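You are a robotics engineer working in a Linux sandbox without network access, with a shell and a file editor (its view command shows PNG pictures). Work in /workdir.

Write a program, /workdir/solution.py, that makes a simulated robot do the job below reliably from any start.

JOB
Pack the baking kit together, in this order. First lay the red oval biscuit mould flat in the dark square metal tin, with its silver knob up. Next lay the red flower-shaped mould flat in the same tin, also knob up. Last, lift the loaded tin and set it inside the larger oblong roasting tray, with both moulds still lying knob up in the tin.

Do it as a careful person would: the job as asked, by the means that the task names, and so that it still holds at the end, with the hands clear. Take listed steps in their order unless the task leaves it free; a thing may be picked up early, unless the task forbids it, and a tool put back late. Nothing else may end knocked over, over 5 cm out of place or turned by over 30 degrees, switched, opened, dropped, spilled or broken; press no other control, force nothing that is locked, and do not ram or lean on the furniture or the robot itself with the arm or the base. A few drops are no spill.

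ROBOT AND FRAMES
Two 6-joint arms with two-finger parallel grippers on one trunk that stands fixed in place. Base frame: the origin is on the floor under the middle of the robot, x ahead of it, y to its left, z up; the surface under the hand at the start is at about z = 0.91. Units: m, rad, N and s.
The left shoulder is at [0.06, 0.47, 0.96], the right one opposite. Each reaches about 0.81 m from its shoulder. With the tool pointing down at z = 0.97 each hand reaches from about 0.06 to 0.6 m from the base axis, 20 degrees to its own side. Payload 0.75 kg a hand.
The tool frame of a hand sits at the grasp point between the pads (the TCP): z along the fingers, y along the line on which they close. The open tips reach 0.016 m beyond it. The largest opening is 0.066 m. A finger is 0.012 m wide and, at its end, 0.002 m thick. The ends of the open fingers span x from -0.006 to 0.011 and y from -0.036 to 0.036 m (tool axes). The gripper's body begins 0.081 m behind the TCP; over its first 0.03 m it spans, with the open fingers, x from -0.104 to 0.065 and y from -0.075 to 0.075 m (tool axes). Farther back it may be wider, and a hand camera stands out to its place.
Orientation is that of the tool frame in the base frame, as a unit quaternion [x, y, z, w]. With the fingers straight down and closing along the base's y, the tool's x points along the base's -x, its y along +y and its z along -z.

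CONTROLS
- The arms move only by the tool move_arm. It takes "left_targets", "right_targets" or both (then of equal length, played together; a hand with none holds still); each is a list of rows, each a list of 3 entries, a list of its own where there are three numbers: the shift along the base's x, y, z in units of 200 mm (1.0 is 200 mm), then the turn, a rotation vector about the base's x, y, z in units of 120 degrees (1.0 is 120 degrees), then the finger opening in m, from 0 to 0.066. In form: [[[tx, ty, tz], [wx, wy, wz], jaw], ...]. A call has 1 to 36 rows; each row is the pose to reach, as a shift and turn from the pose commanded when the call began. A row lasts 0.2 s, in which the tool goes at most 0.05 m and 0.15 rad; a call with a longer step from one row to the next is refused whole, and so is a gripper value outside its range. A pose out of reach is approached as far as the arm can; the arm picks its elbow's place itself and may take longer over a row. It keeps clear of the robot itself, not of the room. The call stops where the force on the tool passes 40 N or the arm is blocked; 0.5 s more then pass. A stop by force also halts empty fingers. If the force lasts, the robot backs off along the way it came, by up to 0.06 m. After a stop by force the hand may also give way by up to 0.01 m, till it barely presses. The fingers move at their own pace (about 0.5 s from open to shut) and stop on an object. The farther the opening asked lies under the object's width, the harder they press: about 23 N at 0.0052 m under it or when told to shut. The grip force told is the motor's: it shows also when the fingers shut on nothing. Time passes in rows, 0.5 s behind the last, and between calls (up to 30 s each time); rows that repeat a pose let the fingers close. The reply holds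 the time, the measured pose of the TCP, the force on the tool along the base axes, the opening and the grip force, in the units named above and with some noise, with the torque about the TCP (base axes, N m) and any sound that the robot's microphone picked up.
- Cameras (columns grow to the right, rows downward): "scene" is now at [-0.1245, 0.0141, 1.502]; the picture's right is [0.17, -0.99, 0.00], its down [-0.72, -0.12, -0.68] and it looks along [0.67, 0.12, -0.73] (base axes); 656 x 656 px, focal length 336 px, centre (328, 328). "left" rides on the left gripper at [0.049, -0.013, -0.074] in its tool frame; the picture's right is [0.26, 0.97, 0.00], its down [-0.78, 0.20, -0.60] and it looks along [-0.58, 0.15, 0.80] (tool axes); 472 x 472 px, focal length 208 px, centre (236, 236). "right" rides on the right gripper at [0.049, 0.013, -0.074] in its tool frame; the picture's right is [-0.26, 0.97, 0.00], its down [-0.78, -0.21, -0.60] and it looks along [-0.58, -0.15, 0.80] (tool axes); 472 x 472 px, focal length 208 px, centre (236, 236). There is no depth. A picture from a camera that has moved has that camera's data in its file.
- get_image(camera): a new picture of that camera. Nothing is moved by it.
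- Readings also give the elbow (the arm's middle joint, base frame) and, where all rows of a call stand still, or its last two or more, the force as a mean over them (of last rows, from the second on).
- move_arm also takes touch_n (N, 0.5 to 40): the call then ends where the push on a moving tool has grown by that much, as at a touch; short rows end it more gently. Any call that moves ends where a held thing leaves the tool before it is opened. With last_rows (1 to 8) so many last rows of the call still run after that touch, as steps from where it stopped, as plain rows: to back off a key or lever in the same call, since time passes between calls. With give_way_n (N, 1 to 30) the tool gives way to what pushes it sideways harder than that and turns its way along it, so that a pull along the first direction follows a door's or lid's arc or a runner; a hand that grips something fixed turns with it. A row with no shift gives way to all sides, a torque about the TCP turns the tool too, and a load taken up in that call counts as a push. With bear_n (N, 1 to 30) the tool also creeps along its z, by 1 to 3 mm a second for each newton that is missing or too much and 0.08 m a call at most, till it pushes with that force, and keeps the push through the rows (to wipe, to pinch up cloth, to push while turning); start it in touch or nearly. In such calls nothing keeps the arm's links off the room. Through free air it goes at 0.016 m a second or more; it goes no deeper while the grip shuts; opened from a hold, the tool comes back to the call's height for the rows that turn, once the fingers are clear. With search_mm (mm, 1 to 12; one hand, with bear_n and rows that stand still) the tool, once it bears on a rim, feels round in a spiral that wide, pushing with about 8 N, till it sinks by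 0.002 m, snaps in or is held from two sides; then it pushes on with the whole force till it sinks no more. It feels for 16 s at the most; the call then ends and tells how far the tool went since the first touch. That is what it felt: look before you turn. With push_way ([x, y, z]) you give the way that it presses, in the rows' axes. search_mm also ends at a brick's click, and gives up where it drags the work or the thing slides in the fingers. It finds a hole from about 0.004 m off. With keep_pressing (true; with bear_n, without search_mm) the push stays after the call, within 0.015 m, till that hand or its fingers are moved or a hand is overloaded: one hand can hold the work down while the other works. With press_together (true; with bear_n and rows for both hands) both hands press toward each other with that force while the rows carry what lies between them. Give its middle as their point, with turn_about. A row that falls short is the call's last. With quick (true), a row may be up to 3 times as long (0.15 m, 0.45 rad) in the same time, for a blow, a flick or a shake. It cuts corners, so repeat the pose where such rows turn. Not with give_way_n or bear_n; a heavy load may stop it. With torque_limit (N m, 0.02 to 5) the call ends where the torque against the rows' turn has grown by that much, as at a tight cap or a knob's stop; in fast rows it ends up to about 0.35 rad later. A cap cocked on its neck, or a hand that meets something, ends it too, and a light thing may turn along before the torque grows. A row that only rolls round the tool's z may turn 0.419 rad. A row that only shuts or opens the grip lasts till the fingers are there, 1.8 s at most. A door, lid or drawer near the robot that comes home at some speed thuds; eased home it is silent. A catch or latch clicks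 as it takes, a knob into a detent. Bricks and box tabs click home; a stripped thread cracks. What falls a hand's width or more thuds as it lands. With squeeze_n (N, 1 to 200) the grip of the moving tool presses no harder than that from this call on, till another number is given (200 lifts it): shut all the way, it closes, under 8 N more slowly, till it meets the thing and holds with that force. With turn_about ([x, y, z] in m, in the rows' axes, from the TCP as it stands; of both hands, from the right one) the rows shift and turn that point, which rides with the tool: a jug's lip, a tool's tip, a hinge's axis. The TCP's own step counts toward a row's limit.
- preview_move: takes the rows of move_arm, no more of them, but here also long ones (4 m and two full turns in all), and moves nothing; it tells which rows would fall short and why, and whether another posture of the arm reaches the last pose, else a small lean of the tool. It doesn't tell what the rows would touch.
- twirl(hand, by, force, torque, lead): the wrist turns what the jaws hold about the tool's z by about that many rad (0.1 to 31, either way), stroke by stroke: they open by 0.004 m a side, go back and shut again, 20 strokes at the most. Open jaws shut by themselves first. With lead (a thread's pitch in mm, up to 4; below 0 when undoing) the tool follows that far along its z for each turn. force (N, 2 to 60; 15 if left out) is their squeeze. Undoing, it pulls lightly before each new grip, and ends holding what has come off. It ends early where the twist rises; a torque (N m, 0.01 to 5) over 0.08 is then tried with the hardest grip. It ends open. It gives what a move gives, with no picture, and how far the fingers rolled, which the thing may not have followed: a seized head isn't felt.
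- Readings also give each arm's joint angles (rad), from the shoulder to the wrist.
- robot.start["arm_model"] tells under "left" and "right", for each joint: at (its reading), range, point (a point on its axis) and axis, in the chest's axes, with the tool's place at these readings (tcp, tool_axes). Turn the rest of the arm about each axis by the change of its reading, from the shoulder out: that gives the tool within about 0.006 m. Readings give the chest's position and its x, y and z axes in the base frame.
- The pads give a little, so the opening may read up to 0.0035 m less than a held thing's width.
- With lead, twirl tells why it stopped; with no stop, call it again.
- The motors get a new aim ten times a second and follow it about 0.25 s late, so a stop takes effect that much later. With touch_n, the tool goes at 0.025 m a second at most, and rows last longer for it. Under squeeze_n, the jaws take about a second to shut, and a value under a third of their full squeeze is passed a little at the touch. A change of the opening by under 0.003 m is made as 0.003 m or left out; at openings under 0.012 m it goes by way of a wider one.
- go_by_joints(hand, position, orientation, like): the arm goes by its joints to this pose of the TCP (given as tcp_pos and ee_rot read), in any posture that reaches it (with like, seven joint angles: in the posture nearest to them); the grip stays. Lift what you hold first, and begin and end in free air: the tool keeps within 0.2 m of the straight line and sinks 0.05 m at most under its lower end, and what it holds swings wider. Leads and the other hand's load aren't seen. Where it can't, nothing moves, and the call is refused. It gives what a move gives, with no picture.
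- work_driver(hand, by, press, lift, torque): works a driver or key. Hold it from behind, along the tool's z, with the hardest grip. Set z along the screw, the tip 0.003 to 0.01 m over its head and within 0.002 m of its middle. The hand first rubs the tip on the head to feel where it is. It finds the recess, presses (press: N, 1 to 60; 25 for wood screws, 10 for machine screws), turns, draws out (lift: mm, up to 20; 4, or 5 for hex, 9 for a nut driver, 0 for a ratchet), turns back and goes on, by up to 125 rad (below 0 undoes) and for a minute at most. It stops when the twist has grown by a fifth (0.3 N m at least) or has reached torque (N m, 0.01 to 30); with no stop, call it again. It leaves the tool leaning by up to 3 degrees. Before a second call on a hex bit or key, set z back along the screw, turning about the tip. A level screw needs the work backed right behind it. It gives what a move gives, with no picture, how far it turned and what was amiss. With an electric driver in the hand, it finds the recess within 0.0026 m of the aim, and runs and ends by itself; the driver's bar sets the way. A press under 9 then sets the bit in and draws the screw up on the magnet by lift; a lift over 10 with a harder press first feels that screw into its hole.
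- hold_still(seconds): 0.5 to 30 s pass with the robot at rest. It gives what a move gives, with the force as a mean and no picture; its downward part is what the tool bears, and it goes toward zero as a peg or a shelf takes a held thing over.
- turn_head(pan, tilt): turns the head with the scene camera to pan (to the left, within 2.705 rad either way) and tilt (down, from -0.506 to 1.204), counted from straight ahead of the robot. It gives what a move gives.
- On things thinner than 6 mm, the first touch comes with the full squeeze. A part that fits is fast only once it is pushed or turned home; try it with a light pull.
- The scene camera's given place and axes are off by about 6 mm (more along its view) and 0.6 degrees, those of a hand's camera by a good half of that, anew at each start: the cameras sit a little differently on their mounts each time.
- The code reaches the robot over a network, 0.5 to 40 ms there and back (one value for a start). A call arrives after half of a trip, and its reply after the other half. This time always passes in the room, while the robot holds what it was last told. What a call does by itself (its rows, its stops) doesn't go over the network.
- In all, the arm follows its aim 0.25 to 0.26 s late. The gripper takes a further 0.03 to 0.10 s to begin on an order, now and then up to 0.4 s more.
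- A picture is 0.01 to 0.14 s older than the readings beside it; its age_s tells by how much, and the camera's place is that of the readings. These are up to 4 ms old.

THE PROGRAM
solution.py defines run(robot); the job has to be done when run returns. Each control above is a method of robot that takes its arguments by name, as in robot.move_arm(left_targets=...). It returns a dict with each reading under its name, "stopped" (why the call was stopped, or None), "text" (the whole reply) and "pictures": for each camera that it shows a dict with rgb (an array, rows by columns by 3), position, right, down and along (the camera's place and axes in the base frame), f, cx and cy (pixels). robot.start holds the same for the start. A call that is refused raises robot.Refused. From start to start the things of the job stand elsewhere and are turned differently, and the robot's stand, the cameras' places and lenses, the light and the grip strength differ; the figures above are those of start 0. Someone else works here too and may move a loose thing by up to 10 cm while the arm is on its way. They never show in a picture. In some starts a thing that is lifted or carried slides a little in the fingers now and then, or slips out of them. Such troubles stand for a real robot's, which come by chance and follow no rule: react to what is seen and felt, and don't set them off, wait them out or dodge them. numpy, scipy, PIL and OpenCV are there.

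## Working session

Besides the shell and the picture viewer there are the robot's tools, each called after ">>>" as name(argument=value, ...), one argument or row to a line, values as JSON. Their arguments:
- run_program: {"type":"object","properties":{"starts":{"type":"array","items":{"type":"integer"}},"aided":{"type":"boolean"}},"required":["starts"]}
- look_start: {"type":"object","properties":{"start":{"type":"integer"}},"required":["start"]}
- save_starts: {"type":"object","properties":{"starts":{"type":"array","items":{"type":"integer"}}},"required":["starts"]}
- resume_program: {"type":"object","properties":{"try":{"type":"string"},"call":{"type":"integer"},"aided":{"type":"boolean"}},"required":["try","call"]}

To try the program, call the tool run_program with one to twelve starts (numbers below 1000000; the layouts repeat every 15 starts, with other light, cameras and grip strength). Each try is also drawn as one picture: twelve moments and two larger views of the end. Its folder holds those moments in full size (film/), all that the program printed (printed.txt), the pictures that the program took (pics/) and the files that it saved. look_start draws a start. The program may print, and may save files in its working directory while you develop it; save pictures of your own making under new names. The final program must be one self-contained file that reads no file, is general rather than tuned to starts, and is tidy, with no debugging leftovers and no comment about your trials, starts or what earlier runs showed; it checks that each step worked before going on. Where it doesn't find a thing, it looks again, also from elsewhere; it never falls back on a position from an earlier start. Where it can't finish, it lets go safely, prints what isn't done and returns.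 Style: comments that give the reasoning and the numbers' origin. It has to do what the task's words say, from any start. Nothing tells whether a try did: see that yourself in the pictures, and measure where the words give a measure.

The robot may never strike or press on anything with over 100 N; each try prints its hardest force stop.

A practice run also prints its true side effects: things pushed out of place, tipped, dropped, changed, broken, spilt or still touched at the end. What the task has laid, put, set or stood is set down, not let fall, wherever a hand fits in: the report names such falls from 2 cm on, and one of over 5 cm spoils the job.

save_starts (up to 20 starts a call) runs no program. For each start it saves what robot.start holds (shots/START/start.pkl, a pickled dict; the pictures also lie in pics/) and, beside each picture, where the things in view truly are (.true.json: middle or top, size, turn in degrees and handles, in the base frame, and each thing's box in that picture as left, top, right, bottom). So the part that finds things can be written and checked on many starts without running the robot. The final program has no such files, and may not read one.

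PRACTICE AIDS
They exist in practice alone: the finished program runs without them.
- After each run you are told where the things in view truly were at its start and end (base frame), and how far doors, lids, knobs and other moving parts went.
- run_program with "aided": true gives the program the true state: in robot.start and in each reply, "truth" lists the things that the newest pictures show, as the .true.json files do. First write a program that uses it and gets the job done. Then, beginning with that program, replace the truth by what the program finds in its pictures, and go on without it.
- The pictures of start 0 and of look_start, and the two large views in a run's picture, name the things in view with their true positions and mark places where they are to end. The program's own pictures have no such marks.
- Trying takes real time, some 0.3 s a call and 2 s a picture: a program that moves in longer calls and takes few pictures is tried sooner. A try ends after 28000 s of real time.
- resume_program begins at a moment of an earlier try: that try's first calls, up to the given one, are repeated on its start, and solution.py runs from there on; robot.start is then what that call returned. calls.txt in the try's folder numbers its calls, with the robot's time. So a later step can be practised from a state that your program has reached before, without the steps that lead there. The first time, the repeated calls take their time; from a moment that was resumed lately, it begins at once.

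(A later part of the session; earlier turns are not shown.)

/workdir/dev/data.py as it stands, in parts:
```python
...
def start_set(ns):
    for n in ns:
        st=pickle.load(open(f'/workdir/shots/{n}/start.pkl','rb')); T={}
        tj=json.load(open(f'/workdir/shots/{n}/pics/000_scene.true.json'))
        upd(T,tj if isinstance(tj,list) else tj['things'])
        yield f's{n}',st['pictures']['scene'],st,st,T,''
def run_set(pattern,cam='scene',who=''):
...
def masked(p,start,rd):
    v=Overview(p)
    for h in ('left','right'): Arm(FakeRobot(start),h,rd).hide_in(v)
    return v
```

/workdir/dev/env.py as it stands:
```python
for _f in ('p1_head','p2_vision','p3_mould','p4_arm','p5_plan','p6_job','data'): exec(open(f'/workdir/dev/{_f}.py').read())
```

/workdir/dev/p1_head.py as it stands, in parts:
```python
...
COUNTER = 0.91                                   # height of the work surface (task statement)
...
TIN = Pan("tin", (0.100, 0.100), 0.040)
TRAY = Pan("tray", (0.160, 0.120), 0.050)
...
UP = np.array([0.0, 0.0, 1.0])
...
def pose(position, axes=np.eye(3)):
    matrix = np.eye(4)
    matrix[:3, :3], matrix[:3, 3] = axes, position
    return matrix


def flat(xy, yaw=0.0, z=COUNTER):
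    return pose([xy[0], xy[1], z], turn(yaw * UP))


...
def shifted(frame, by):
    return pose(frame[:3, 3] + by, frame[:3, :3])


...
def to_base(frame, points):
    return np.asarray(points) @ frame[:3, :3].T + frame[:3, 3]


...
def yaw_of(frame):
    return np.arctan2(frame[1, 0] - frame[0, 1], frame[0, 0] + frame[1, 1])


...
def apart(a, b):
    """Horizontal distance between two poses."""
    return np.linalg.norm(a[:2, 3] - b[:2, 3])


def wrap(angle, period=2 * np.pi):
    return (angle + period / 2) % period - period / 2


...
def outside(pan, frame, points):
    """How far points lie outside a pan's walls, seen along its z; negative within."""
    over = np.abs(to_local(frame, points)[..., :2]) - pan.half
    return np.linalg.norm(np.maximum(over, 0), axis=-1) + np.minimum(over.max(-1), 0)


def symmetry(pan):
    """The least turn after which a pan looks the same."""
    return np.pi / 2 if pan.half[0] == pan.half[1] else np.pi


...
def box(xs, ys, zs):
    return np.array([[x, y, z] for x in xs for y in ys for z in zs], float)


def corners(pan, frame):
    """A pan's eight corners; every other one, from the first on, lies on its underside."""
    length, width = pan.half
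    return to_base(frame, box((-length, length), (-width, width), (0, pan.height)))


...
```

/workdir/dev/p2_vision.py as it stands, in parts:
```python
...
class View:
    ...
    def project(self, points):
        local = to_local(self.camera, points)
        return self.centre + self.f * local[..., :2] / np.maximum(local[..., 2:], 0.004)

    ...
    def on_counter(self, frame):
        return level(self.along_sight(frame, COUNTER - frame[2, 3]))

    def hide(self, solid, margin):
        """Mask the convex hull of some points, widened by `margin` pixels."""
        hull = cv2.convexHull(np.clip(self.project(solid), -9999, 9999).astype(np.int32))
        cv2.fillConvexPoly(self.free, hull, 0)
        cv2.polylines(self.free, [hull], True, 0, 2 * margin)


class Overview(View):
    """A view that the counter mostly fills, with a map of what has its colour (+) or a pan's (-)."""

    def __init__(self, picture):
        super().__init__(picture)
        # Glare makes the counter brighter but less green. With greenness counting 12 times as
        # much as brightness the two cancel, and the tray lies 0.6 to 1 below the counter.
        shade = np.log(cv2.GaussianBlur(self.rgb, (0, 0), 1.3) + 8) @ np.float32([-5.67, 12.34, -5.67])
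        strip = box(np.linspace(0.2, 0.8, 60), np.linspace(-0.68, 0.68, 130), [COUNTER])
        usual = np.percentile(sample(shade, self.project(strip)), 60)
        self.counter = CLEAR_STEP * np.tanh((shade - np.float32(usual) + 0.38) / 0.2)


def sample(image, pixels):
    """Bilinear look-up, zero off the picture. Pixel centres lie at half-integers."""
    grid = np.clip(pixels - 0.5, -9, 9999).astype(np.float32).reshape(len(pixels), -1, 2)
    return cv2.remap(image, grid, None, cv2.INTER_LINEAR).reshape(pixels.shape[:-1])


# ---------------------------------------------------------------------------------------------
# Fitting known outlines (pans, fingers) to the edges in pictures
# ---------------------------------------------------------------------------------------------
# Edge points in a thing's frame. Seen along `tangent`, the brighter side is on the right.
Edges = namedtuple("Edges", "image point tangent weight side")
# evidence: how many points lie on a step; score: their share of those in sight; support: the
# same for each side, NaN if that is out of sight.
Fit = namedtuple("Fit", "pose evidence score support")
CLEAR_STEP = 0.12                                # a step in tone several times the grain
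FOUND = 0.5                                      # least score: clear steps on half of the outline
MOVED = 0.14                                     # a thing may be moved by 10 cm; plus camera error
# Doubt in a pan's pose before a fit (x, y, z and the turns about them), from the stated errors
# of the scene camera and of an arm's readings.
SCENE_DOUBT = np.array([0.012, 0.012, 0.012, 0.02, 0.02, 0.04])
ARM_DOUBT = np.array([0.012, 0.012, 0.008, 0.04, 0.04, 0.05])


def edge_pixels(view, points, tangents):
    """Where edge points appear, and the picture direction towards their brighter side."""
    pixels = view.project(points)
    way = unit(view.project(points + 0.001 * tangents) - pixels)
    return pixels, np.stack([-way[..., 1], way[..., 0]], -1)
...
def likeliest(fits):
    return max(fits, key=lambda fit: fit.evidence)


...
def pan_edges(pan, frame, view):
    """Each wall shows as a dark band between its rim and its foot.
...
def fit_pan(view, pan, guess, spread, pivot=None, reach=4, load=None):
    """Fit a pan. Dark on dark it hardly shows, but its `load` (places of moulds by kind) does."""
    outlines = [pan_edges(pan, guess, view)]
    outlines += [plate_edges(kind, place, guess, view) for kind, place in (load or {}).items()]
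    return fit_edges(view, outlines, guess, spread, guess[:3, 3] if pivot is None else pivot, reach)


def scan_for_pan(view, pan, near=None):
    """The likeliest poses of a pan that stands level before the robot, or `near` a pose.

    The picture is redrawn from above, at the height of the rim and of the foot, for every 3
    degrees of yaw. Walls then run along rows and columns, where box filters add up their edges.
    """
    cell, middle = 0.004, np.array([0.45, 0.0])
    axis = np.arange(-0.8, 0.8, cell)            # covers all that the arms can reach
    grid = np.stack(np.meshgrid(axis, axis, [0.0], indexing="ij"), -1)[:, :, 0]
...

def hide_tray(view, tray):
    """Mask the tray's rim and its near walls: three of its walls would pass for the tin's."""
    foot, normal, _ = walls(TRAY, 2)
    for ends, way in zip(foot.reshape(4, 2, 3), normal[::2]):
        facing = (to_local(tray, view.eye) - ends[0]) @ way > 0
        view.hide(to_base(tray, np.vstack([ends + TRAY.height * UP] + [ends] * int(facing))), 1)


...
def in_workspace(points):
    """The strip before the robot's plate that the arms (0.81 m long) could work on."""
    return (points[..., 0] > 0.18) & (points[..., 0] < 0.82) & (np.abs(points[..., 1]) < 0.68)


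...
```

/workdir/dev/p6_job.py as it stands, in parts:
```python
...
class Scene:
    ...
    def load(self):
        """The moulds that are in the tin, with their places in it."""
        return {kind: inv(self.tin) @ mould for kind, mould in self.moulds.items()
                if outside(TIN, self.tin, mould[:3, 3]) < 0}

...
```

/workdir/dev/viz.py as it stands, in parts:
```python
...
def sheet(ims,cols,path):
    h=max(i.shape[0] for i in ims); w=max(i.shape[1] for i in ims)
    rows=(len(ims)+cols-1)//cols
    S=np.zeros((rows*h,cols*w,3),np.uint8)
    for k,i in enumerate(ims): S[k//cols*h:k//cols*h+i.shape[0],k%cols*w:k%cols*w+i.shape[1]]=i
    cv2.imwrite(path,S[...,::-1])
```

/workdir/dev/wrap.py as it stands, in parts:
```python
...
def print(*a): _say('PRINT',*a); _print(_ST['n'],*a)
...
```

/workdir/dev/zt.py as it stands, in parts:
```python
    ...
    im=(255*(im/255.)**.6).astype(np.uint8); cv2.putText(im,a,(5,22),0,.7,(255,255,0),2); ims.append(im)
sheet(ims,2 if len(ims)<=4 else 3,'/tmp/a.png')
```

```bash
cd /workdir; cp dev/old/p2_vision.py dev/; cat > /tmp/e.py <<'EOF'
import sys; sys.path.insert(0,'/workdir/dev'); from ed import *
f='/workdir/dev/p2_vision.py'
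cut(f,'def scan_for_pan','def hide_tray','''class Overview(View):
    """The scene camera's view, in which the pans are found by their colour."""

    CELL = 0.004
    GROUND = box(np.arange(0, 1.0, CELL), np.arange(-0.9, 0.9, CELL), [COUNTER]).reshape(250, 450, 3)

    def __init__(self, picture):
        super().__init__(picture)
        # Glare makes the counter brighter but less green. With greenness counting 12 times as
        # much as brightness the two cancel, and a pan lies 0.6 or more below the counter.
        shade = np.log(cv2.GaussianBlur(self.rgb, (0, 0), 1.3) + 8) @ np.float32([-5.67, 12.34, -5.67])
        usual = np.percentile(sample(shade, self.project(self.GROUND))[in_workspace(self.GROUND)], 60)
        self.like_pan = np.tanh((np.float32(usual) - 0.38 - shade) / 0.2)

    def footprint(self, pan):
        """For each ground cell: could the pan stand there (1), is it hidden (0) or not (-1)?"""
        return np.min([sample(self.like_pan * self.free, self.project(self.GROUND + z * UP))
                       for z in (0.003, pan.height)], 0)

    def scan(self, pan, near=None):
        """(match, pose) of the likeliest places of a pan on the counter, or `near` a pose."""
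        footprint, period, peaks = self.footprint(pan), symmetry(pan), []
        allowed = in_workspace(self.GROUND)
        if near is not None:
            allowed &= np.linalg.norm(self.GROUND[..., :2] - near[:2, 3], axis=-1) < MOVED
        for yaw in np.arange(0, period, np.radians(3)):
            kernel = pattern(pan, flat(self.GROUND[55, 55], yaw), self.GROUND[:111, :111])
            match = cv2.filter2D(footprint, -1, kernel) * allowed
            for _ in range(3):
                i, j = np.unravel_index(np.argmax(match), match.shape)
                peaks.append((match[i, j], flat(self.GROUND[i, j], yaw)))
                cv2.circle(match, (int(j), int(i)), 12, 0, -1)
        found = []
        for match, frame in sorted(peaks, key=lambda peak: -peak[0]):
            if all(apart(frame, other) > 0.03 or abs(wrap(yaw_of(frame) - yaw_of(other), period)) > 0.3
                   for _, other in found):
                found.append((match, frame))
        return found[:4]

    def match(self, pan, frame):
        return np.sum(self.footprint(pan) * pattern(pan, frame, self.GROUND))


def pattern(pan, frame, ground):
    """Weights that add up to 1 on a pan's footprint: half for the pan, half for the counter round it.

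    The tin's floor shines in any shade, so only its walls count.
    """
    beyond = outside(pan, frame, ground)
    within = (beyond < 0) & ((beyond > -0.006) | (pan is TRAY))
    around = (beyond > 0.004) & (beyond < 0.022)
    return np.float32(within / within.sum() - around / around.sum()) / 2


''')
EOF
python /tmp/e.py
cat > dev/t10.py <<'EOF'
exec(open('/workdir/dev/env.py').read())
cv2.setNumThreads(1)
from multiprocessing import Pool
items=list(start_set(range(60)))+list(run_set('00[3-9]*',who='survey'))
def one(k):
    name,p,st,rd,T,w=items[k]
    v=masked(p,st,rd)
    c=v.scan(TRAY); b=fit_pan(v,TRAY,c[0][1],SCENE_DOUBT/2,reach=3)
    v.hide(corners(TRAY,b.pose),1); tc=v.scan(TIN); tf=[fit_pan(v,TIN,g,SCENE_DOUBT/2) for _,g in tc]; t=likeliest(tf)
    E=lambda F,n:np.r_[1e3*(v.on_counter(F)-T[n])[:2,3],1e3*(F[2,3]-COUNTER),np.degrees(wrap(yaw_of(F)-yaw_of(T[n]),np.pi/2))]
    return name,c[0][0],c[1][0],b.score,E(c[0][1],'tray'),E(b.pose,'tray'),E(tc[0][1],'tin'),E(t.pose,'tin'),t.score,tc[0][0],tc[1][0],apart(T['tin'],T['tray'])
R=Pool(2).map(one,range(len(items))); pickle.dump(R,open('/tmp/R.pkl','wb'))
np.set_printoptions(precision=1)
G=[r for r in R if r[11]>.15]
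for r in G:
    if r[1]<.3 or r[3]<.5 or np.abs(r[4]-r[7])[:2].max()>14 or np.abs(r[5]-r[7])[:2].max()>12 or np.abs(r[6][:2]).max()>30 or np.abs(r[7][:2]).max()>30 or r[10]>.8*r[9]: print(r[0],'tray %.2f riv %.2f fit %.2f'%r[1:4],r[4],r[5],'tin %.2f m %.2f riv %.2f'%r[8:11],r[6],r[7])
for k,n in((4,'scan'),(5,'tone'),(6,'tinscan')):
    D=np.array([r[k]-r[7] for r in G]); print(n,D.mean(0),D.std(0),np.abs(D).max(0))
D=np.array([r[4]-r[5] for r in G]); print(D.mean(0),D.std(0),np.abs(D).max(0))
np.set_printoptions(precision=2)
for S in ([r for r in G if r[0][0]=='s'],[r for r in G if r[0][0]!='s']): print(np.percentile([[r[1],r[3],r[8],r[9],r[10]] for r in S],[0,10,50,100],axis=0))
for r in R:
    if r[11]<.15: print(r[0],'%.2f %.2f %.2f'%r[1:4],r[4],r[5])
EOF
export OMP_NUM_THREADS=1 OPENBLAS_NUM_THREADS=1; time python dev/t10.py
```

```text
s0 tray 0.52 riv 0.48 fit 0.77 [-28.  -5.   0.   0.] [-18.4   1.8   4.5  -0.3] tin 0.94 m 0.44 riv 0.28 [-28.  15.   0.  -2.] [-27.3  10.4  -7.3  -0.7]
s2 tray 0.33 riv 0.31 fit 0.12 [-35. -13.   0.  -4.] [-16.3  -6.1   8.3  -4.9] tin 0.97 m 0.52 riv 0.27 [4. 1. 0. 1.] [6.5 0.4 2.  0.6]
s3 tray 0.45 riv 0.43 fit 0.37 [-46. -17.   0.   0.] [-53.4 -20.   -6.8   0.1] tin 0.90 m 0.40 riv 0.24 [-17.  -3.   0.   1.] [-12.4  -4.2  -1.7   0.4]
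s5 tray 0.49 riv 0.43 fit 0.80 [-17.  11.   0.  -3.] [ 8.6 11.2 11.2 -1.5] tin 0.96 m 0.43 riv 0.21 [0. 8. 0. 0.] [ 7.1  4.   6.  -0.5]
s6 tray 0.84 riv 0.59 fit 0.46 [-9. -7.  0.  0.] [-8.3 -6.5 -2.2 -0.3] tin 0.99 m 0.52 riv 0.31 [-11.   6.   0.  -2.] [-7.9  2.5 -2.1 -0.6]
s9 tray 0.56 riv 0.49 fit 0.69 [-21.  -6.   0.   2.] [-27.7   0.4  -3.7   1.7] tin 0.89 m 0.51 riv 0.23 [-20.   9.   0.  -2.] [-14.9   5.1  -2.9  -1.2]
s11 tray 0.49 riv 0.48 fit 0.36 [-34. -22.   0. -16.] [-40.2 -23.2  -2.6 -16.7] tin 0.97 m 0.57 riv 0.33 [0. 4. 0. 2.] [ 2.3  1.3 -2.5  1.3]
s14 tray 0.37 riv 0.36 fit 0.30 [-32. -10.   0.  -6.] [-19.8  -5.    5.2  -6.4] tin 0.95 m 0.63 riv 0.29 [-1.  8.  0.  0.] [2.3 2.7 2.9 0.6]
s15 tray 0.58 riv 0.53 fit 0.94 [-12. -17.   0.   0.] [ 0.1 -5.   4.1 -0.3] tin 0.98 m 0.35 riv 0.24 [ 0. -1.  0.  1.] [ 3.2 -5.6  5.   0.4]
s17 tray 0.39 riv 0.37 fit 0.57 [-27. -17.   0.  -4.] [ -6.8 -10.4   8.9  -3.7] tin 0.94 m 0.53 riv 0.28 [-8. -3.  0.  1.] [-1.7 -6.4  3.6  0.2]
s18 tray 0.38 riv 0.38 fit 0.14 [ -46. -289.    0.  -18.] [ -51.9 -299.6   -1.9  -17.9] tin 0.75 m 0.33 riv 0.25 [  7. 309.   0.  11.] [  8.1 311.2   1.1  10.7]
s20 tray 0.54 riv 0.47 fit 0.84 [-25.  -1.   0.  -3.] [-6.5 -1.2  1.4 -1.4] tin 0.94 m 0.57 riv 0.31 [-12.   4.   0.   0.] [-5.7  0.6  1.1 -0.3]
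s21 tray 0.80 riv 0.57 fit 0.48 [-1. -7.  0.  0.] [-3.4 -8.9 -1.8 -0.2] tin 0.99 m 0.56 riv 0.30 [-3. -6.  0. -2.] [ 0.2 -8.9  3.8 -0.4]
s24 tray 0.50 riv 0.45 fit 0.69 [-17. -30.   0.  -1.] [-23.8 -22.   -4.8   0.3] tin 0.96 m 0.48 riv 0.23 [-16. -15.   0.  -2.] [-10.1 -18.7   0.6  -1.3]
s26 tray 0.43 riv 0.42 fit 0.32 [-26.  -2.   0. -10.] [-24.    0.1   0.3 -10. ] tin 0.96 m 0.59 riv 0.29 [-8. 20.  0. -1.] [-6.5 14.7  2.1 -0.1]
s32 tray 0.32 riv 0.31 fit 0.26 [-35. -13.   0.  -7.] [-22.3 -10.6   5.2  -7.2] tin 0.96 m 0.57 riv 0.26 [-8.  1.  0.  1.] [-7.1 -1.   0.8  0.3]
s33 tray 0.47 riv 0.45 fit 0.62 [-22.  15.   0.   3.] [-0.  18.5  7.4  2.5] tin 0.81 m 0.46 riv 0.28 [-1. 17.  0. -1.] [ 4.3 17.4  5.6 -0.2]
s36 tray 0.86 riv 0.60 fit 0.44 [-13. -11.   0.   0.] [-13.1 -11.6  -3.4  -0. ] tin 0.97 m 0.54 riv 0.31 [-15.  -2.   0.   1.] [-9.8 -3.7 -2.3  0.7]
s37 tray 0.49 riv 0.47 fit 0.46 [-33.  -7.   0.   2.] [-5.  -6.8 11.2  1.6] tin 0.95 m 0.57 riv 0.27 [-10.   8.   0.  -1.] [-6.2  3.1 -1.3 -0.4]
s39 tray 0.60 riv 0.53 fit 0.47 [-21. -10.   0.  -1.] [-26.6  -4.   -5.9   0.7] tin 0.94 m 0.54 riv 0.23 [-16.   9.   0.  -2.] [-10.    4.3  -2.5  -1. ]
s41 tray 0.44 riv 0.42 fit 0.41 [-38. -26.   0. -19.] [-46.9 -27.7  -3.6 -19.2] tin 0.96 m 0.51 riv 0.26 [-20.   4.   0.  -1.] [-13.1  -0.3  -3.9  -0.7]
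s44 tray 0.35 riv 0.34 fit 0.26 [-32. -18.   0. -15.] [-28.7 -18.3   1.5 -15. ] tin 0.94 m 0.64 riv 0.28 [3. 0. 0. 0.] [ 4.7 -2.5  3.6 -0. ]
s45 tray 0.58 riv 0.48 fit 0.93 [ -8. -25.   0.   0.] [ -2.9 -15.2  -0.9  -0.6] tin 0.91 m 0.49 riv 0.29 [-8. -5.  0. -2.] [-6.  -7.  -2.5 -0.9]
s46 tray 0.60 riv 0.51 fit 0.35 [-13. -17.   0.  -6.] [-17.5 -15.7  -3.9  -6.3] tin 0.95 m 0.48 riv 0.23 [-12.   4.   0.  -2.] [-3.8  2.1 -3.2 -1.4]
s47 tray 0.35 riv 0.33 fit 0.25 [-19. -17.   0.  -4.] [ -7.6 -18.7   4.2  -3.9] tin 0.94 m 0.63 riv 0.28 [4. 1. 0. 1.] [ 8.2 -1.1  3.5 -0. ]
s50 tray 0.41 riv 0.37 fit 0.32 [-17.  -5.   0.  -6.] [-8.4 -4.6  3.7 -5.7] tin 0.95 m 0.43 riv 0.23 [-4.  0.  0.  0.] [ 0.5 -2.1  4.6 -0.9]
s51 tray 0.34 riv 0.34 fit 0.36 [ -5. -15.   0.  -6.] [ -3.4 -14.2   0.7  -6.2] tin 0.97 m 0.57 riv 0.31 [-3.  6.  0. -2.] [ 0.3  3.3 -0.6 -0.6]
s54 tray 0.87 riv 0.60 fit 0.56 [-17.   2.   0.   2.] [-12.9  -0.7  -3.5   1.4] tin 0.92 m 0.53 riv 0.24 [-16.  21.   0.  -2.] [-8.3 17.9 -3.5 -1.1]
s56 tray 0.53 riv 0.50 fit 0.60 [-18. -10.   0.  -4.] [-9.2 -5.8  2.5 -3.7] tin 0.97 m 0.58 riv 0.28 [-4.  4.  0. -1.] [-3.1 -0.8  0.5 -0.4]
s57 tray 0.47 riv 0.46 fit 0.75 [-27. -50.   0.  -3.] [ -5.3 -53.1   7.3  -1.1] tin 0.95 m 0.62 riv 0.33 [-20.  16.   0.   2.] [-14.6  13.5  -4.8   0.9]
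007_start3:176 tray 0.61 riv 0.52 fit 0.45 [-16. -10.   0.  -2.] [-13.6 -11.7  -4.3  -1.7] tin 0.98 m 0.48 riv 0.31 [-18.  -3.   0.   1.] [-13.1  -6.6  -3.8   0.5]
007_start6:4 tray 0.83 riv 0.59 fit 0.47 [-9. -7.  0.  0.] [-7.1 -6.1 -2.1 -0.3] tin 0.97 m 0.51 riv 0.32 [-11.   6.   0.   1.] [-7.5  2.7 -2.4  0.4]
007_start6:32 tray 0.81 riv 0.60 fit 0.46 [-9. -7.  0.  0.] [-7.5 -6.1 -2.1 -0.2] tin 0.98 m 0.53 riv 0.32 [-11.   6.   0.  -2.] [-7.5  2.7 -2.2 -0.6]
007_start6:58 tray 0.84 riv 0.59 fit 0.46 [-9. -7.  0.  0.] [-6.8 -6.1 -1.7 -0.3] tin 0.98 m 0.55 riv 0.34 [-3.  6.  0. -2.] [-7.4  2.6 -3.9 -0.5]
scan [ -6.3 -12.6  -0.7  -1.6] [12.5 61.3  3.4  4.6] [ 54.1 600.2   8.6  28.7]
tone [ -4.2 -11.8  -1.2  -1.6] [10.9 62.4  3.7  4.6] [ 60.  610.8  12.5  28.6]
tinscan [-3.7  2.5 -0.7 -0.5] [2.8 1.7 3.4 1.9] [19.6  7.1  8.6 17.4]
[-2.  -0.8  0.5 -0.1] [7.6 3.  3.9 0.9] [28.  12.  11.2  1.9]
[[0.32 0.12 0.61 0.28 0.21]
 [0.38 0.32 0.85 0.41 0.23]
 [0.6  0.7  0.95 0.54 0.28]
 [0.87 0.97 0.99 0.64 0.35]]
[[0.61 0.45 0.89 0.41 0.25]
 [0.63 0.52 0.91 0.43 0.27]
 [0.66 0.87 0.95 0.51 0.3 ]
 [0.89 0.97 0.99 0.64 0.38]]
006_start0:117 0.89 0.63 0.94 [-20.   3.   0.   0.] [-18.64   5.5   -5.47  -0.39]
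006_start0:124 0.90 0.62 0.95 [-20.   3.   0.   0.] [-18.58   5.55  -5.37  -0.37]
006_start0:131 0.90 0.62 0.95 [-20.   3.   0.   0.] [-18.71   5.51  -5.53  -0.38]
006_start0:138 0.90 0.62 0.95 [-20.   3.   0.   0.] [-18.74   5.42  -5.38  -0.38]
006_start2:112 0.62 0.50 0.80 [1. 3. 0. 2.] [-0.02  5.25  1.14  1.45]
007_start13:124 0.86 0.61 0.77 [ 6. -1.  0.  2.] [ 1.05  0.73 -0.07  0.41]
007_start3:233 0.73 0.55 0.70 [-16. -14.   0.   1.] [-17.5  -14.18  -7.7    0.89]
007_start3:247 0.73 0.55 0.67 [-16. -14.   0.  -2.] [-17.33 -13.74  -7.18  -1.95]
007_start3:261 0.73 0.54 0.68 [-16. -14.   0.   1.] [-17.83 -14.49  -7.32   0.91]
007_start3:284 0.75 0.55 0.73 [-16. -14.   0.  -2.] [-19.1  -13.84  -7.36  -1.88]
007_start4:110 0.58 0.54 0.78 [-10.  -9.   0.  -1.] [-23.9   -6.81  -5.24  -0.17]
007_start6:132 0.69 0.66 0.63 [-19.  -8.   0.   0.] [-7.9  -6.88  1.61 -0.17]
007_start6:146 0.70 0.67 0.60 [-19.  -8.   0.   0.] [-7.6  -6.83  1.86 -0.07]
007_start6:179 0.81 0.57 0.70 [-12.  -8.   0.   0.] [-8.68 -5.42 -2.45 -0.08]
real	1m14.309s
user	2m13.340s
sys	0m7.843s
```

```bash
cd /workdir; cat > /tmp/c3.py <<'EOF'
exec(open('/workdir/dev/env.py').read())
items=list(start_set([2,3,11,18,26,44,46,57]))+list(run_set('00[5-7]*',who='carry'))[2::6][:10]
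ims=[]
for name,p,st,rd,T,w in items:
    v=masked(p,st,rd)
    if w: v.hide(corners(TIN,T['tin']),5)
    shade = np.log(cv2.GaussianBlur(v.rgb, (0, 0), 1.3) + 8) @ np.float32([-5.67, 12.34, -5.67])
    q=np.percentile(sample(shade, v.project(v.GROUND))[in_workspace(v.GROUND)], [5,60]); print(name,q[1]-q[0], q[1]-np.percentile(sample(shade,v.project(v.GROUND))[outside(TRAY,T['tray'],v.GROUND)<0],[10,50,90]))
    im=np.clip(200+(shade-q[1])*150,0,255).astype(np.uint8); im=np.dstack([im]*3); im[...,0]=np.where(v.free>0,im[...,0],255)
    dots=v.project(to_base(T['tray'],pan_edges(TRAY,T['tray'],v).point[:96])).astype(int)
    for u in dots: im[u[1],u[0]]=(0,255,255)
    u=v.project(T['tray'][:3,3]).astype(int); im=cv2.resize(im[u[1]-70:u[1]+60,u[0]-80:u[0]+80],None,fx=1.5,fy=1.5)
    cv2.putText(im,name,(5,15),0,.5,(0,0,255),1); ims.append(im)
sheet(ims,5,'/tmp/a.png')
EOF
python /tmp/c3.py
```

```text
s2 1.1825940012931824 [1.115 0.885 0.671]
s3 1.04494012594223 [1.027 0.808 0.642]
s11 1.1707528948783876 [1.155 0.897 0.696]
s18 1.145301759243011 [1.066 0.845 0.621]
s26 1.1079203367233275 [1.003 0.791 0.644]
s44 1.044109618663788 [0.994 0.764 0.651]
s46 1.0843360185623165 [1.068 0.859 0.732]
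s57 1.2080180406570435 [1.092 0.84  0.687]
006_start0:76 1.1536683201789857 [1.175 0.826 0.693]
006_start2:74 1.3762326121330264 [1.316 1.055 0.838]
007_start13:109 1.3387262701988223 [1.408 0.962 0.711]
007_start3:79 1.3083618760108946 [1.845 1.237 0.827]
007_start3:99 1.2743878006935114 [2.087 1.197 0.818]
007_start3:118 1.1876967310905457 [1.473 1.059 0.783]
007_start3:220 1.1923890471458432 [1.508 1.142 0.859]
007_start4:83 1.3166423797607423 [1.65  1.26  0.901]
007_start6:72 1.2875908851623534 [1.149 0.886 0.686]
007_start6:112 1.3112403392791752 [2.006 1.051 0.743]
```

View /tmp/a.png

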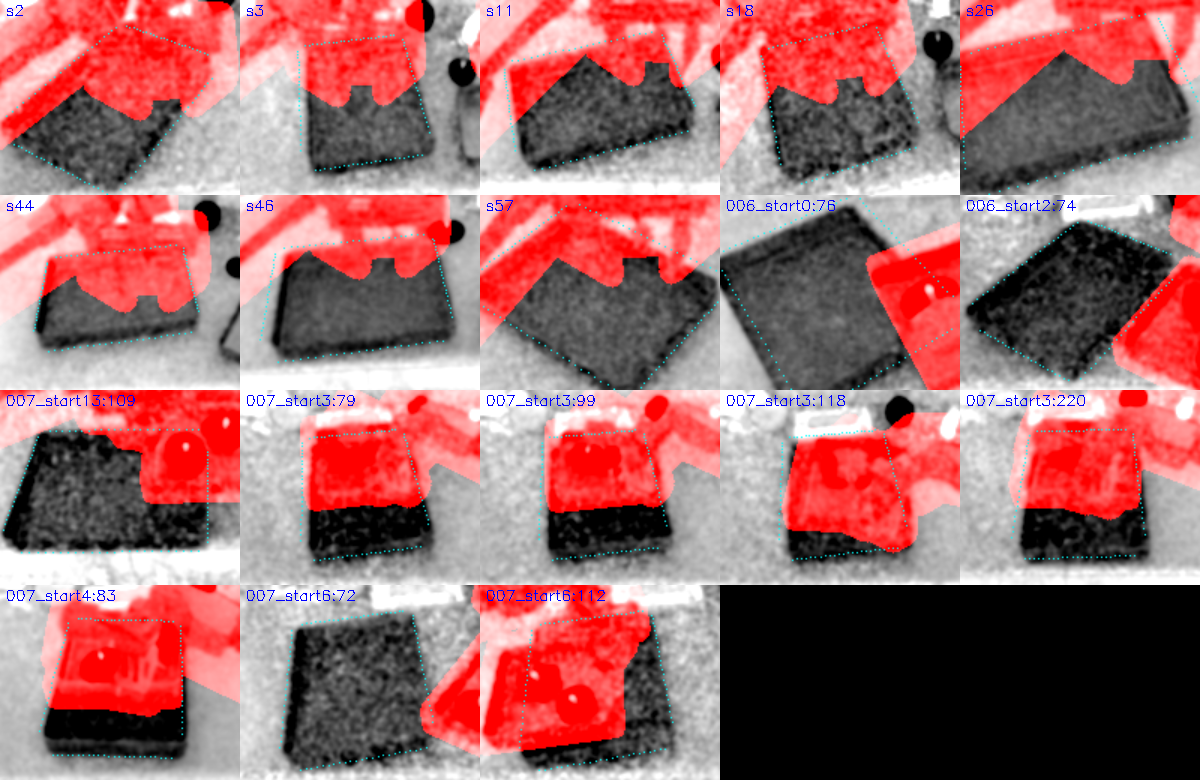

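```bash
cd /workdir; cat > /tmp/e.py <<'EOF'
import sys; sys.path.insert(0,'/workdir/dev'); from ed import *
f='/workdir/dev/p2_vision.py'
cut(f,'class Overview','def hide_tray','''class Overview(View):
    """The scene camera's view, in which the pans are found by their colour."""

    GROUND = box(np.arange(250) * 0.004, np.arange(-225, 225) * 0.004, [COUNTER]).reshape(250, 450, 3)

    def __init__(self, picture):
        super().__init__(picture)
        # Glare makes the counter brighter but less green. With greenness counting 12 times as
        # much as brightness the two cancel, and a pan lies 0.65 or more below the counter.
        shade = np.log(cv2.GaussianBlur(self.rgb, (0, 0), 1.3) + 8) @ np.float32([-5.67, 12.34, -5.67])
        usual = np.percentile(sample(shade, self.project(self.GROUND))[in_workspace(self.GROUND)], 60)
        self.like_pan = np.tanh((np.float32(usual) - TH - shade) / 0.15)

    def footprint(self, pan):
        """For each ground cell: could the pan stand there (1), is it hidden (0) or not (-1)?"""
        return np.min([sample(self.like_pan * self.free, self.project(self.GROUND + z * UP))
                       for z in (0.003, pan.height)], 0)

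    def scan(self, pan, near=None):
        """(match, pose) of the likeliest places of a pan on the counter, or `near` a pose."""
        footprint, period, peaks = self.footprint(pan), symmetry(pan), []
        allowed = in_workspace(self.GROUND)
        if near is not None:
            allowed &= np.linalg.norm(self.GROUND[..., :2] - near[:2, 3], axis=-1) < MOVED
        for yaw in np.arange(0, period, np.radians(3)):
            within, around = pattern(pan, flat(self.GROUND[55, 55], yaw), self.GROUND[:111, :111])
            match = (cv2.filter2D(footprint, -1, within) - cv2.filter2D(footprint.clip(0), -1, around)) * allowed
            for _ in range(3):
                i, j = np.unravel_index(np.argmax(match), match.shape)
                peaks.append((match[i, j], flat(self.GROUND[i, j], yaw)))
                cv2.circle(match, (int(j), int(i)), 12, 0, -1)
        found = []
        for match, frame in sorted(peaks, key=lambda peak: -peak[0]):
            if all(apart(frame, other) > 0.03 or abs(wrap(yaw_of(frame) - yaw_of(other), period)) > 0.3
                   for _, other in found):
                found.append((match, frame))
        return found[:4]

    def match(self, pan, frame):
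        footprint, (within, around) = self.footprint(pan), pattern(pan, frame, self.GROUND)
        return np.sum(footprint * within - footprint.clip(0) * around)

TH=.5; DEPTH=.04; K=1
def pattern(pan, frame, ground):
    beyond = outside(pan, frame, ground)
    within = (beyond < 0.002) & (beyond > (-DEPTH if pan is TRAY else -0.005))
    around = (beyond > 0.004) & (beyond < 0.022)
    return np.float32(within / within.sum()), np.float32(K*around / around.sum())


''')
EOF
python /tmp/e.py
cat > dev/t11.py <<'EOF'
exec(open('/workdir/dev/env.py').read())
cv2.setNumThreads(1)
from multiprocessing import Pool
items=list(start_set(range(60)))+list(run_set('00[5-9]*',who='carry'))[::2]
R0={r[0]:r for r in pickle.load(open('/tmp/R.pkl','rb'))}
def one(a):
    global TH,DEPTH,K
    k,(TH,DEPTH,K)=a
    name,p,st,rd,T,w=items[k]
    v=masked(p,st,rd)
    off=np.r_[R0[name][7][:2] if not w else R0[name.split(':')[0]+':4'][5][:2],0]/1e3
    if name=='s18': off*=0
    if w: v.hide(corners(TIN,shifted(T['tin'],off)),5)
    c=v.scan(TRAY,near=T['tray']); F=c[0][1]
    return np.r_[1e3*((F-T['tray'])[:2,3]-off[:2]),np.degrees(wrap(yaw_of(F)-yaw_of(T['tray']),np.pi)),c[0][0],c[0][0]-v.match(TRAY,shifted(T['tray'],off))]
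np.set_printoptions(precision=2)
P=Pool(2)
for par in eval(sys.argv[1]):
    R=np.array(P.map(one,[(k,par) for k in range(len(items))]))
    for S in (R[:60],R[60:]): print(par,np.median(S,0),S.std(0),np.abs(S).max(0),S[:,3].min())
    print([(items[k][0],*np.round(R[k,:3])) for k in range(len(R)) if np.abs(R[k,:2]).max()>16 or abs(R[k,2])>4])
EOF
export OMP_NUM_THREADS=1 OPENBLAS_NUM_THREADS=1; time python dev/t11.py "[(.5,.2,1),(.5,.04,1),(.55,.04,1),(.55,.2,.3)]" | sed 's/np.float64//g'
```

```text
(0.5, 0.2, 1) [ 1.01 -2.36  0.    0.61  0.01] [ 5.64  9.08 11.25  0.25  0.03] [21.53 54.59 88.    0.93  0.11] 0.22501078248023987
(0.5, 0.2, 1) [-1.89 -1.59 -1.    0.21  0.01] [ 61.77 202.4    6.75   0.3    0.01] [ 361.35 1182.78   39.      0.94    0.06] -0.0
[('s2', (-22.0), (55.0), (-88.0)), ('s54', (-9.0), (-20.0), (2.0)), ('006_start0:109', (-361.0), (-1183.0), (-39.0)), ('007_start3:99', (-3.0), (-6.0), (-5.0)), ('007_start6:100', (2.0), (-17.0), (-6.0))]
(0.5, 0.04, 1) [ 2.52 -2.13  0.    0.54  0.03] [ 5.81  9.15 11.25  0.24  0.04] [17.53 54.59 88.    0.91  0.18] 0.21917349100112915
(0.5, 0.04, 1) [-0.59 -1.59 -1.    0.28  0.02] [ 62.32 202.52  16.2    0.25   0.02] [ 361.35 1182.78   84.      0.92    0.07] 0.0
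[('s2', (-18.0), (55.0), (-88.0)), ('s46', (7.0), (-19.0), (0.0)), ('s54', (-9.0), (-20.0), (2.0)), ('006_start0:109', (-361.0), (-1183.0), (-39.0)), ('007_start6:100', (-30.0), (-61.0), (84.0))]
(0.55, 0.04, 1) [ 2.65 -1.26  0.    0.5   0.03] [ 5.56 11.39 16.11  0.24  0.04] [15.32 53.38 89.    0.91  0.14] 0.14451801776885986
(0.55, 0.04, 1) [ 0.68 -1.59 -1.    0.27  0.02] [ 62.45 202.55  16.2    0.24   0.02] [ 361.35 1182.78   84.      0.91    0.07] 0.0
[('s17', (-5.0), (53.0), (89.0)), ('s32', (0.0), (52.0), (89.0)), ('s46', (7.0), (-19.0), (0.0)), ('s54', (-9.0), (-20.0), (2.0)), ('006_start0:109', (-361.0), (-1183.0), (-39.0)), ('007_start6:100', (-30.0), (-61.0), (84.0))]
(0.55, 0.2, 0.3) [ 2.22 -1.99  0.    0.54  0.01] [ 5.78  9.41 11.25  0.27  0.02] [17.53 58.59 88.    0.94  0.06] 0.11762883514165878
(0.55, 0.2, 0.3) [ 0.11 -1.59 -1.    0.21  0.01] [ 62.37 202.44  16.67   0.29   0.01] [ 361.35 1182.78   87.      0.94    0.02] 0.0
[('s2', (-18.0), (59.0), (-88.0)), ('s54', (-9.0), (-20.0), (2.0)), ('006_start0:109', (-361.0), (-1183.0), (-39.0)), ('007_start6:100', (-30.0), (-57.0), (87.0))]
real	2m9.887s
user	4m10.294s
sys	0m0.379s
```

```bash
cd /workdir; sed -i 's/^TH=.5; DEPTH=.04; K=1/TH=.5; DEPTH=.2; K=1/' dev/p2_vision.py; sed -i "s/c=v.scan(TRAY); b=/c=v.scan(TRAY,T['tray'] if name[0]=='s' else None); b=/; s/G=\[r for r in R if r\[11\]>.15\]/G=[r for r in R if r[11]>.15 and r[0]!='s2']/; s/r\[1\]<.3 or r\[3\]<.5 or //" dev/t10.py; export OMP_NUM_THREADS=1 OPENBLAS_NUM_THREADS=1; time python dev/t10.py
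```

```text
s0 tray 0.29 riv 0.16 fit 0.90 [-12.   3.   0.  -3.] [-19.9   1.8  -5.   -1.8] tin 0.63 m 0.07 riv 0.06 [ 28. 831.   0.  28.] [-24.6 802.    4.7  34.6]
s3 tray 0.34 riv 0.22 fit 0.67 [-14. -13.   0.   0.] [-14.1 -15.2  -2.8  -0. ] tin 0.36 m 0.07 riv 0.06 [307. 245.   0. -17.] [146.6 -12.2  -2.9   1.1]
s9 tray 0.57 riv 0.44 fit 0.79 [-9.  2.  0. -1.] [-9.8  2.  -1.1 -0.4] tin 0.77 m 0.05 riv 0.01 [ 20. 773.   0.  28.] [ 28.1 781.1   6.   28.2]
s11 tray 0.48 riv 0.38 fit 0.51 [-6. -6.  0. -1.] [-2.5 -8.6  0.  -0.3] tin 0.96 m 0.08 riv 0.07 [376. 176.   0. -40.] [ 1.9  1.4 -0.5  1.3]
s15 tray 0.43 riv 0.30 fit 0.91 [ 4. -5.  0. -3.] [ 0.6 -5.2  0.5 -1.1] tin 0.31 m 0.20 riv 0.12 [280. 227.   0. -11.] [318.2 231.7  -7.1 -11.1]
s16 tray 0.61 riv 0.43 fit 0.90 [-5. -1.  0.  0.] [-3.7 -1.3 -0.6 -0.5] tin 0.46 m 0.14 riv 0.11 [100. 792.   0.  34.] [ 75.2 832.2   6.9   6.9]
s17 tray 0.31 riv 0.31 fit 0.91 [-3. -9.  0. -1.] [-3.2 -6.9 -0.1 -0.3] tin 0.94 m 0.12 riv 0.07 [ 48. 869.   0. -11.] [-1.7 -6.4  3.6  0.2]
s24 tray 0.32 riv 0.21 fit 0.82 [ -5. -18.   0.  -1.] [ -8.4 -21.   -4.7  -0.2] tin 0.95 m 0.11 riv 0.04 [304. 269.   0.  -2.] [322.7 283.6   3.4 -20. ]
s26 tray 0.41 riv 0.30 fit 0.82 [-6. 18.  0. -1.] [-6.  16.4  1.8 -0.6] tin 0.58 m 0.18 riv 0.14 [ 32. 724.   0.   2.] [-11.7 711.8   3.5   1.9]
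s30 tray 0.63 riv 0.40 fit 0.94 [ 0. -1.  0.  0.] [-1.6  0.4  0.6  0. ] tin 0.33 m 0.10 riv 0.09 [300. 159.   0.  37.] [297.1 240.3  12.6  -7.8]
s31 tray 0.61 riv 0.40 fit 0.91 [-5.  3.  0.  0.] [-9.7  2.9 -4.7 -0.4] tin 0.68 m 0.13 riv 0.08 [104. 868.   0.  40.] [ 32.5 830.9   3.6 -41.9]
s32 tray 0.23 riv 0.22 fit 0.95 [-3. -5.  0. -1.] [-9.4 -3.2 -2.4 -0.4] tin 0.63 m 0.12 riv 0.04 [  8. 813.   0. -14.] [ 13.6 824.2   6.4 -13.9]
s33 tray 0.35 riv 0.22 fit 0.88 [ 2. 15.  0.  0.] [ 2.5 16.7 -0.4 -0.2] tin 0.04 m 0.05 riv 0.03 [331. 253.   0.  -7.] [119.8 187.9   2.7 -15.9]
s37 tray 0.40 riv 0.27 fit 0.68 [-9. -3.  0. -1.] [-6.4 -1.6 -1.6 -1.3] tin 0.93 m 0.15 riv 0.13 [-10.   8.   0.   2.] [-6.1  3.2 -1.2  0.7]
s39 tray 0.51 riv 0.38 fit 0.73 [-9.  2.  0.  2.] [-27.1  -1.9 -10.7   1.8] tin 0.50 m 0.03 riv 0.03 [ 20. 865.   0.  37.] [ 28.7 873.3   6.1  36.9]
s40 tray 0.53 riv 0.35 fit 0.94 [ 9. -1.  0. -3.] [ 6.  -2.3 -1.5 -1.5] tin 0.64 m 0.11 riv 0.04 [105. 802.   0.  41.] [109.9 812.5   5.7  40.9]
s41 tray 0.38 riv 0.30 fit 0.66 [-10.  -6.   0.  -1.] [-11.4  -5.1  -1.7  -1. ] tin 0.50 m 0.08 riv 0.06 [ 56. 652.   0.   2.] [ 58.7 660.6   4.4   2.2]
s43 tray 0.72 riv 0.47 fit 0.91 [  2. -13.   0.  -1.] [ -8.5 -10.1  -8.4  -0.1] tin 0.25 m 0.13 riv 0.08 [286. 235.   0. -41.] [263.6 235.5  -3.2 -20.1]
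s45 tray 0.45 riv 0.29 fit 0.95 [  0. -21.   0.   0.] [ -3.6 -14.7  -5.   -0.7] tin 0.85 m 0.06 riv 0.04 [-8.  3.  0.  4.] [-5.9 -5.8 -2.1  1.9]
s46 tray 0.57 riv 0.45 fit 0.81 [-1. -9.  0.  0.] [ -2.9 -11.6  -7.7  -0.1] tin 0.79 m 0.06 riv 0.04 [232. 264.   0. -41.] [234.4 264.6   1.2 -40.9]
s47 tray 0.25 riv 0.24 fit 0.86 [13. -1.  0. -1.] [ 7.3 -0.8 -2.4 -0.3] tin 0.94 m 0.11 riv 0.09 [ 56. 869.   0. -11.] [ 8.2 -1.1  3.5 -0. ]
s50 tray 0.28 riv 0.19 fit 0.69 [3. 3. 0. 0.] [ 2.  -0.1 -0.3 -0.3] tin 0.41 m 0.05 riv 0.03 [ 24. 724.   0.   3.] [ 26.8 733.3   4.7   3.1]
s54 tray 0.79 riv 0.49 fit 0.57 [-17.  -2.   0.   2.] [-12.6  -1.7  -1.8   1.4] tin 0.00 m 0.00 riv 0.00 [ 432. -363.    0.  -14.] [ 432. -363.    0.  -14.]
s55 tray 0.61 riv 0.39 fit 0.95 [ 1. -1.  0.  0.] [ 0.3 -0.9 -1.3 -0.2] tin 0.65 m 0.14 riv 0.08 [109. 830.   0.  41.] [117.7 841.1   7.   41.4]
s56 tray 0.49 riv 0.37 fit 0.85 [-2. -6.  0. -1.] [-5.1 -2.9 -3.  -0.7] tin 0.66 m 0.12 riv 0.06 [104. 832.   0.  11.] [ 43.8 799.4   3.1  16.7]
s57 tray 0.43 riv 0.37 fit 0.96 [-11.   2.   0.   0.] [-12.6   3.9  -1.8   0.2] tin 0.95 m 0.07 riv 0.04 [292. 316.   0. -16.] [-14.8  13.7  -3.4   1. ]
s59 tray 0.89 riv 0.54 fit 0.55 [8. 2. 0. 0.] [ 5.4  4.  -6.4 -0.1] tin 0.42 m 0.05 riv 0.01 [159. -56.   0.   9.] [130.9 163.6   0.    0. ]
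006_start0:4 tray 0.82 riv 0.48 fit 0.92 [-20.   3.   0.  -3.] [-18.5   5.8  -3.6  -1.2] tin 0.92 m 0.10 riv 0.00 [-32.  19.   0.   1.] [-25.8  12.6  -5.9   0.4]
006_start0:58 tray 0.82 riv 0.48 fit 0.92 [-20.   3.   0.  -3.] [-18.5   5.8  -3.7  -1.2] tin 0.96 m 0.15 riv 0.00 [-32.  19.   0.  -2.] [-25.7  12.9  -4.9  -1. ]
scan [ -30.1 -117.7   -1.9   -0.7] [ 82.1 268.6   3.3  11.6] [449.  871.3  12.6  43.9]
tone [ -31.  -116.9   -3.2   -0.5] [ 82.4 269.1   3.6  11.5] [444.6 875.1  16.8  42.4]
tinscan [10.4 26.5 -1.9  0.2] [ 58.2 134.9   3.3  11.8] [374.1 875.4  12.6  81.9]
[ 0.9 -0.8  1.4 -0.3] [4.1 1.8 3.  0.7] [18.1  6.3 10.7  1.9]
[[0.23 0.44 0.   0.   0.  ]
 [0.31 0.55 0.4  0.05 0.  ]
 [0.61 0.79 0.93 0.14 0.04]
 [0.93 0.97 0.99 0.6  0.14]]
[[0.75 0.43 0.89 0.1  0.  ]
 [0.81 0.48 0.91 0.15 0.  ]
 [0.86 0.84 0.95 0.37 0.  ]
 [0.93 0.92 0.99 0.66 0.17]]
006_start0:117 0.84 0.51 0.88 [-20.   3.   0.  -3.] [-18.6    5.8   -3.68  -1.28]
006_start0:124 0.84 0.50 0.89 [-20.   3.   0.  -3.] [-18.64   5.76  -3.46  -1.3 ]
006_start0:131 0.85 0.50 0.88 [-20.   3.   0.  -3.] [-18.59   5.82  -3.67  -1.33]
006_start0:138 0.84 0.50 0.89 [-20.   3.   0.  -3.] [-18.68   5.77  -3.66  -1.3 ]
006_start2:112 0.86 0.54 0.81 [-3.  3.  0.  2.] [-0.18  5.19  1.93  1.44]
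007_start13:124 0.90 0.50 0.76 [ 6. -1.  0. -1.] [ 1.08  0.    1.29 -0.29]
007_start3:233 0.89 0.53 0.69 [-12. -14.   0.  -2.] [-16.96 -13.82  -8.46  -1.72]
007_start3:247 0.88 0.52 0.72 [-12. -14.   0.  -2.] [-16.89 -13.86  -9.22  -1.62]
007_start3:261 0.87 0.54 0.75 [-12. -14.   0.  -2.] [-17.64 -14.04  -9.07  -1.66]
007_start3:284 0.88 0.53 0.77 [-12. -14.   0.  -2.] [-17.9  -13.97  -9.28  -1.64]
007_start4:110 0.93 0.53 0.78 [-2. -9.  0. -1.] [-22.9   -6.84  -6.85  -0.31]
007_start6:132 0.74 0.67 0.73 [-7. -8.  0.  0.] [-7.47 -5.51 -3.14 -0.24]
007_start6:146 0.74 0.68 0.70 [-11.  -8.   0.   0.] [-7.42 -5.68 -1.55 -0.17]
007_start6:179 0.85 0.50 0.70 [-12.  -8.   0.   0.] [-8.68 -5.42 -2.45 -0.08]
real	1m26.227s
user	2m42.227s
sys	0m6.969s
```

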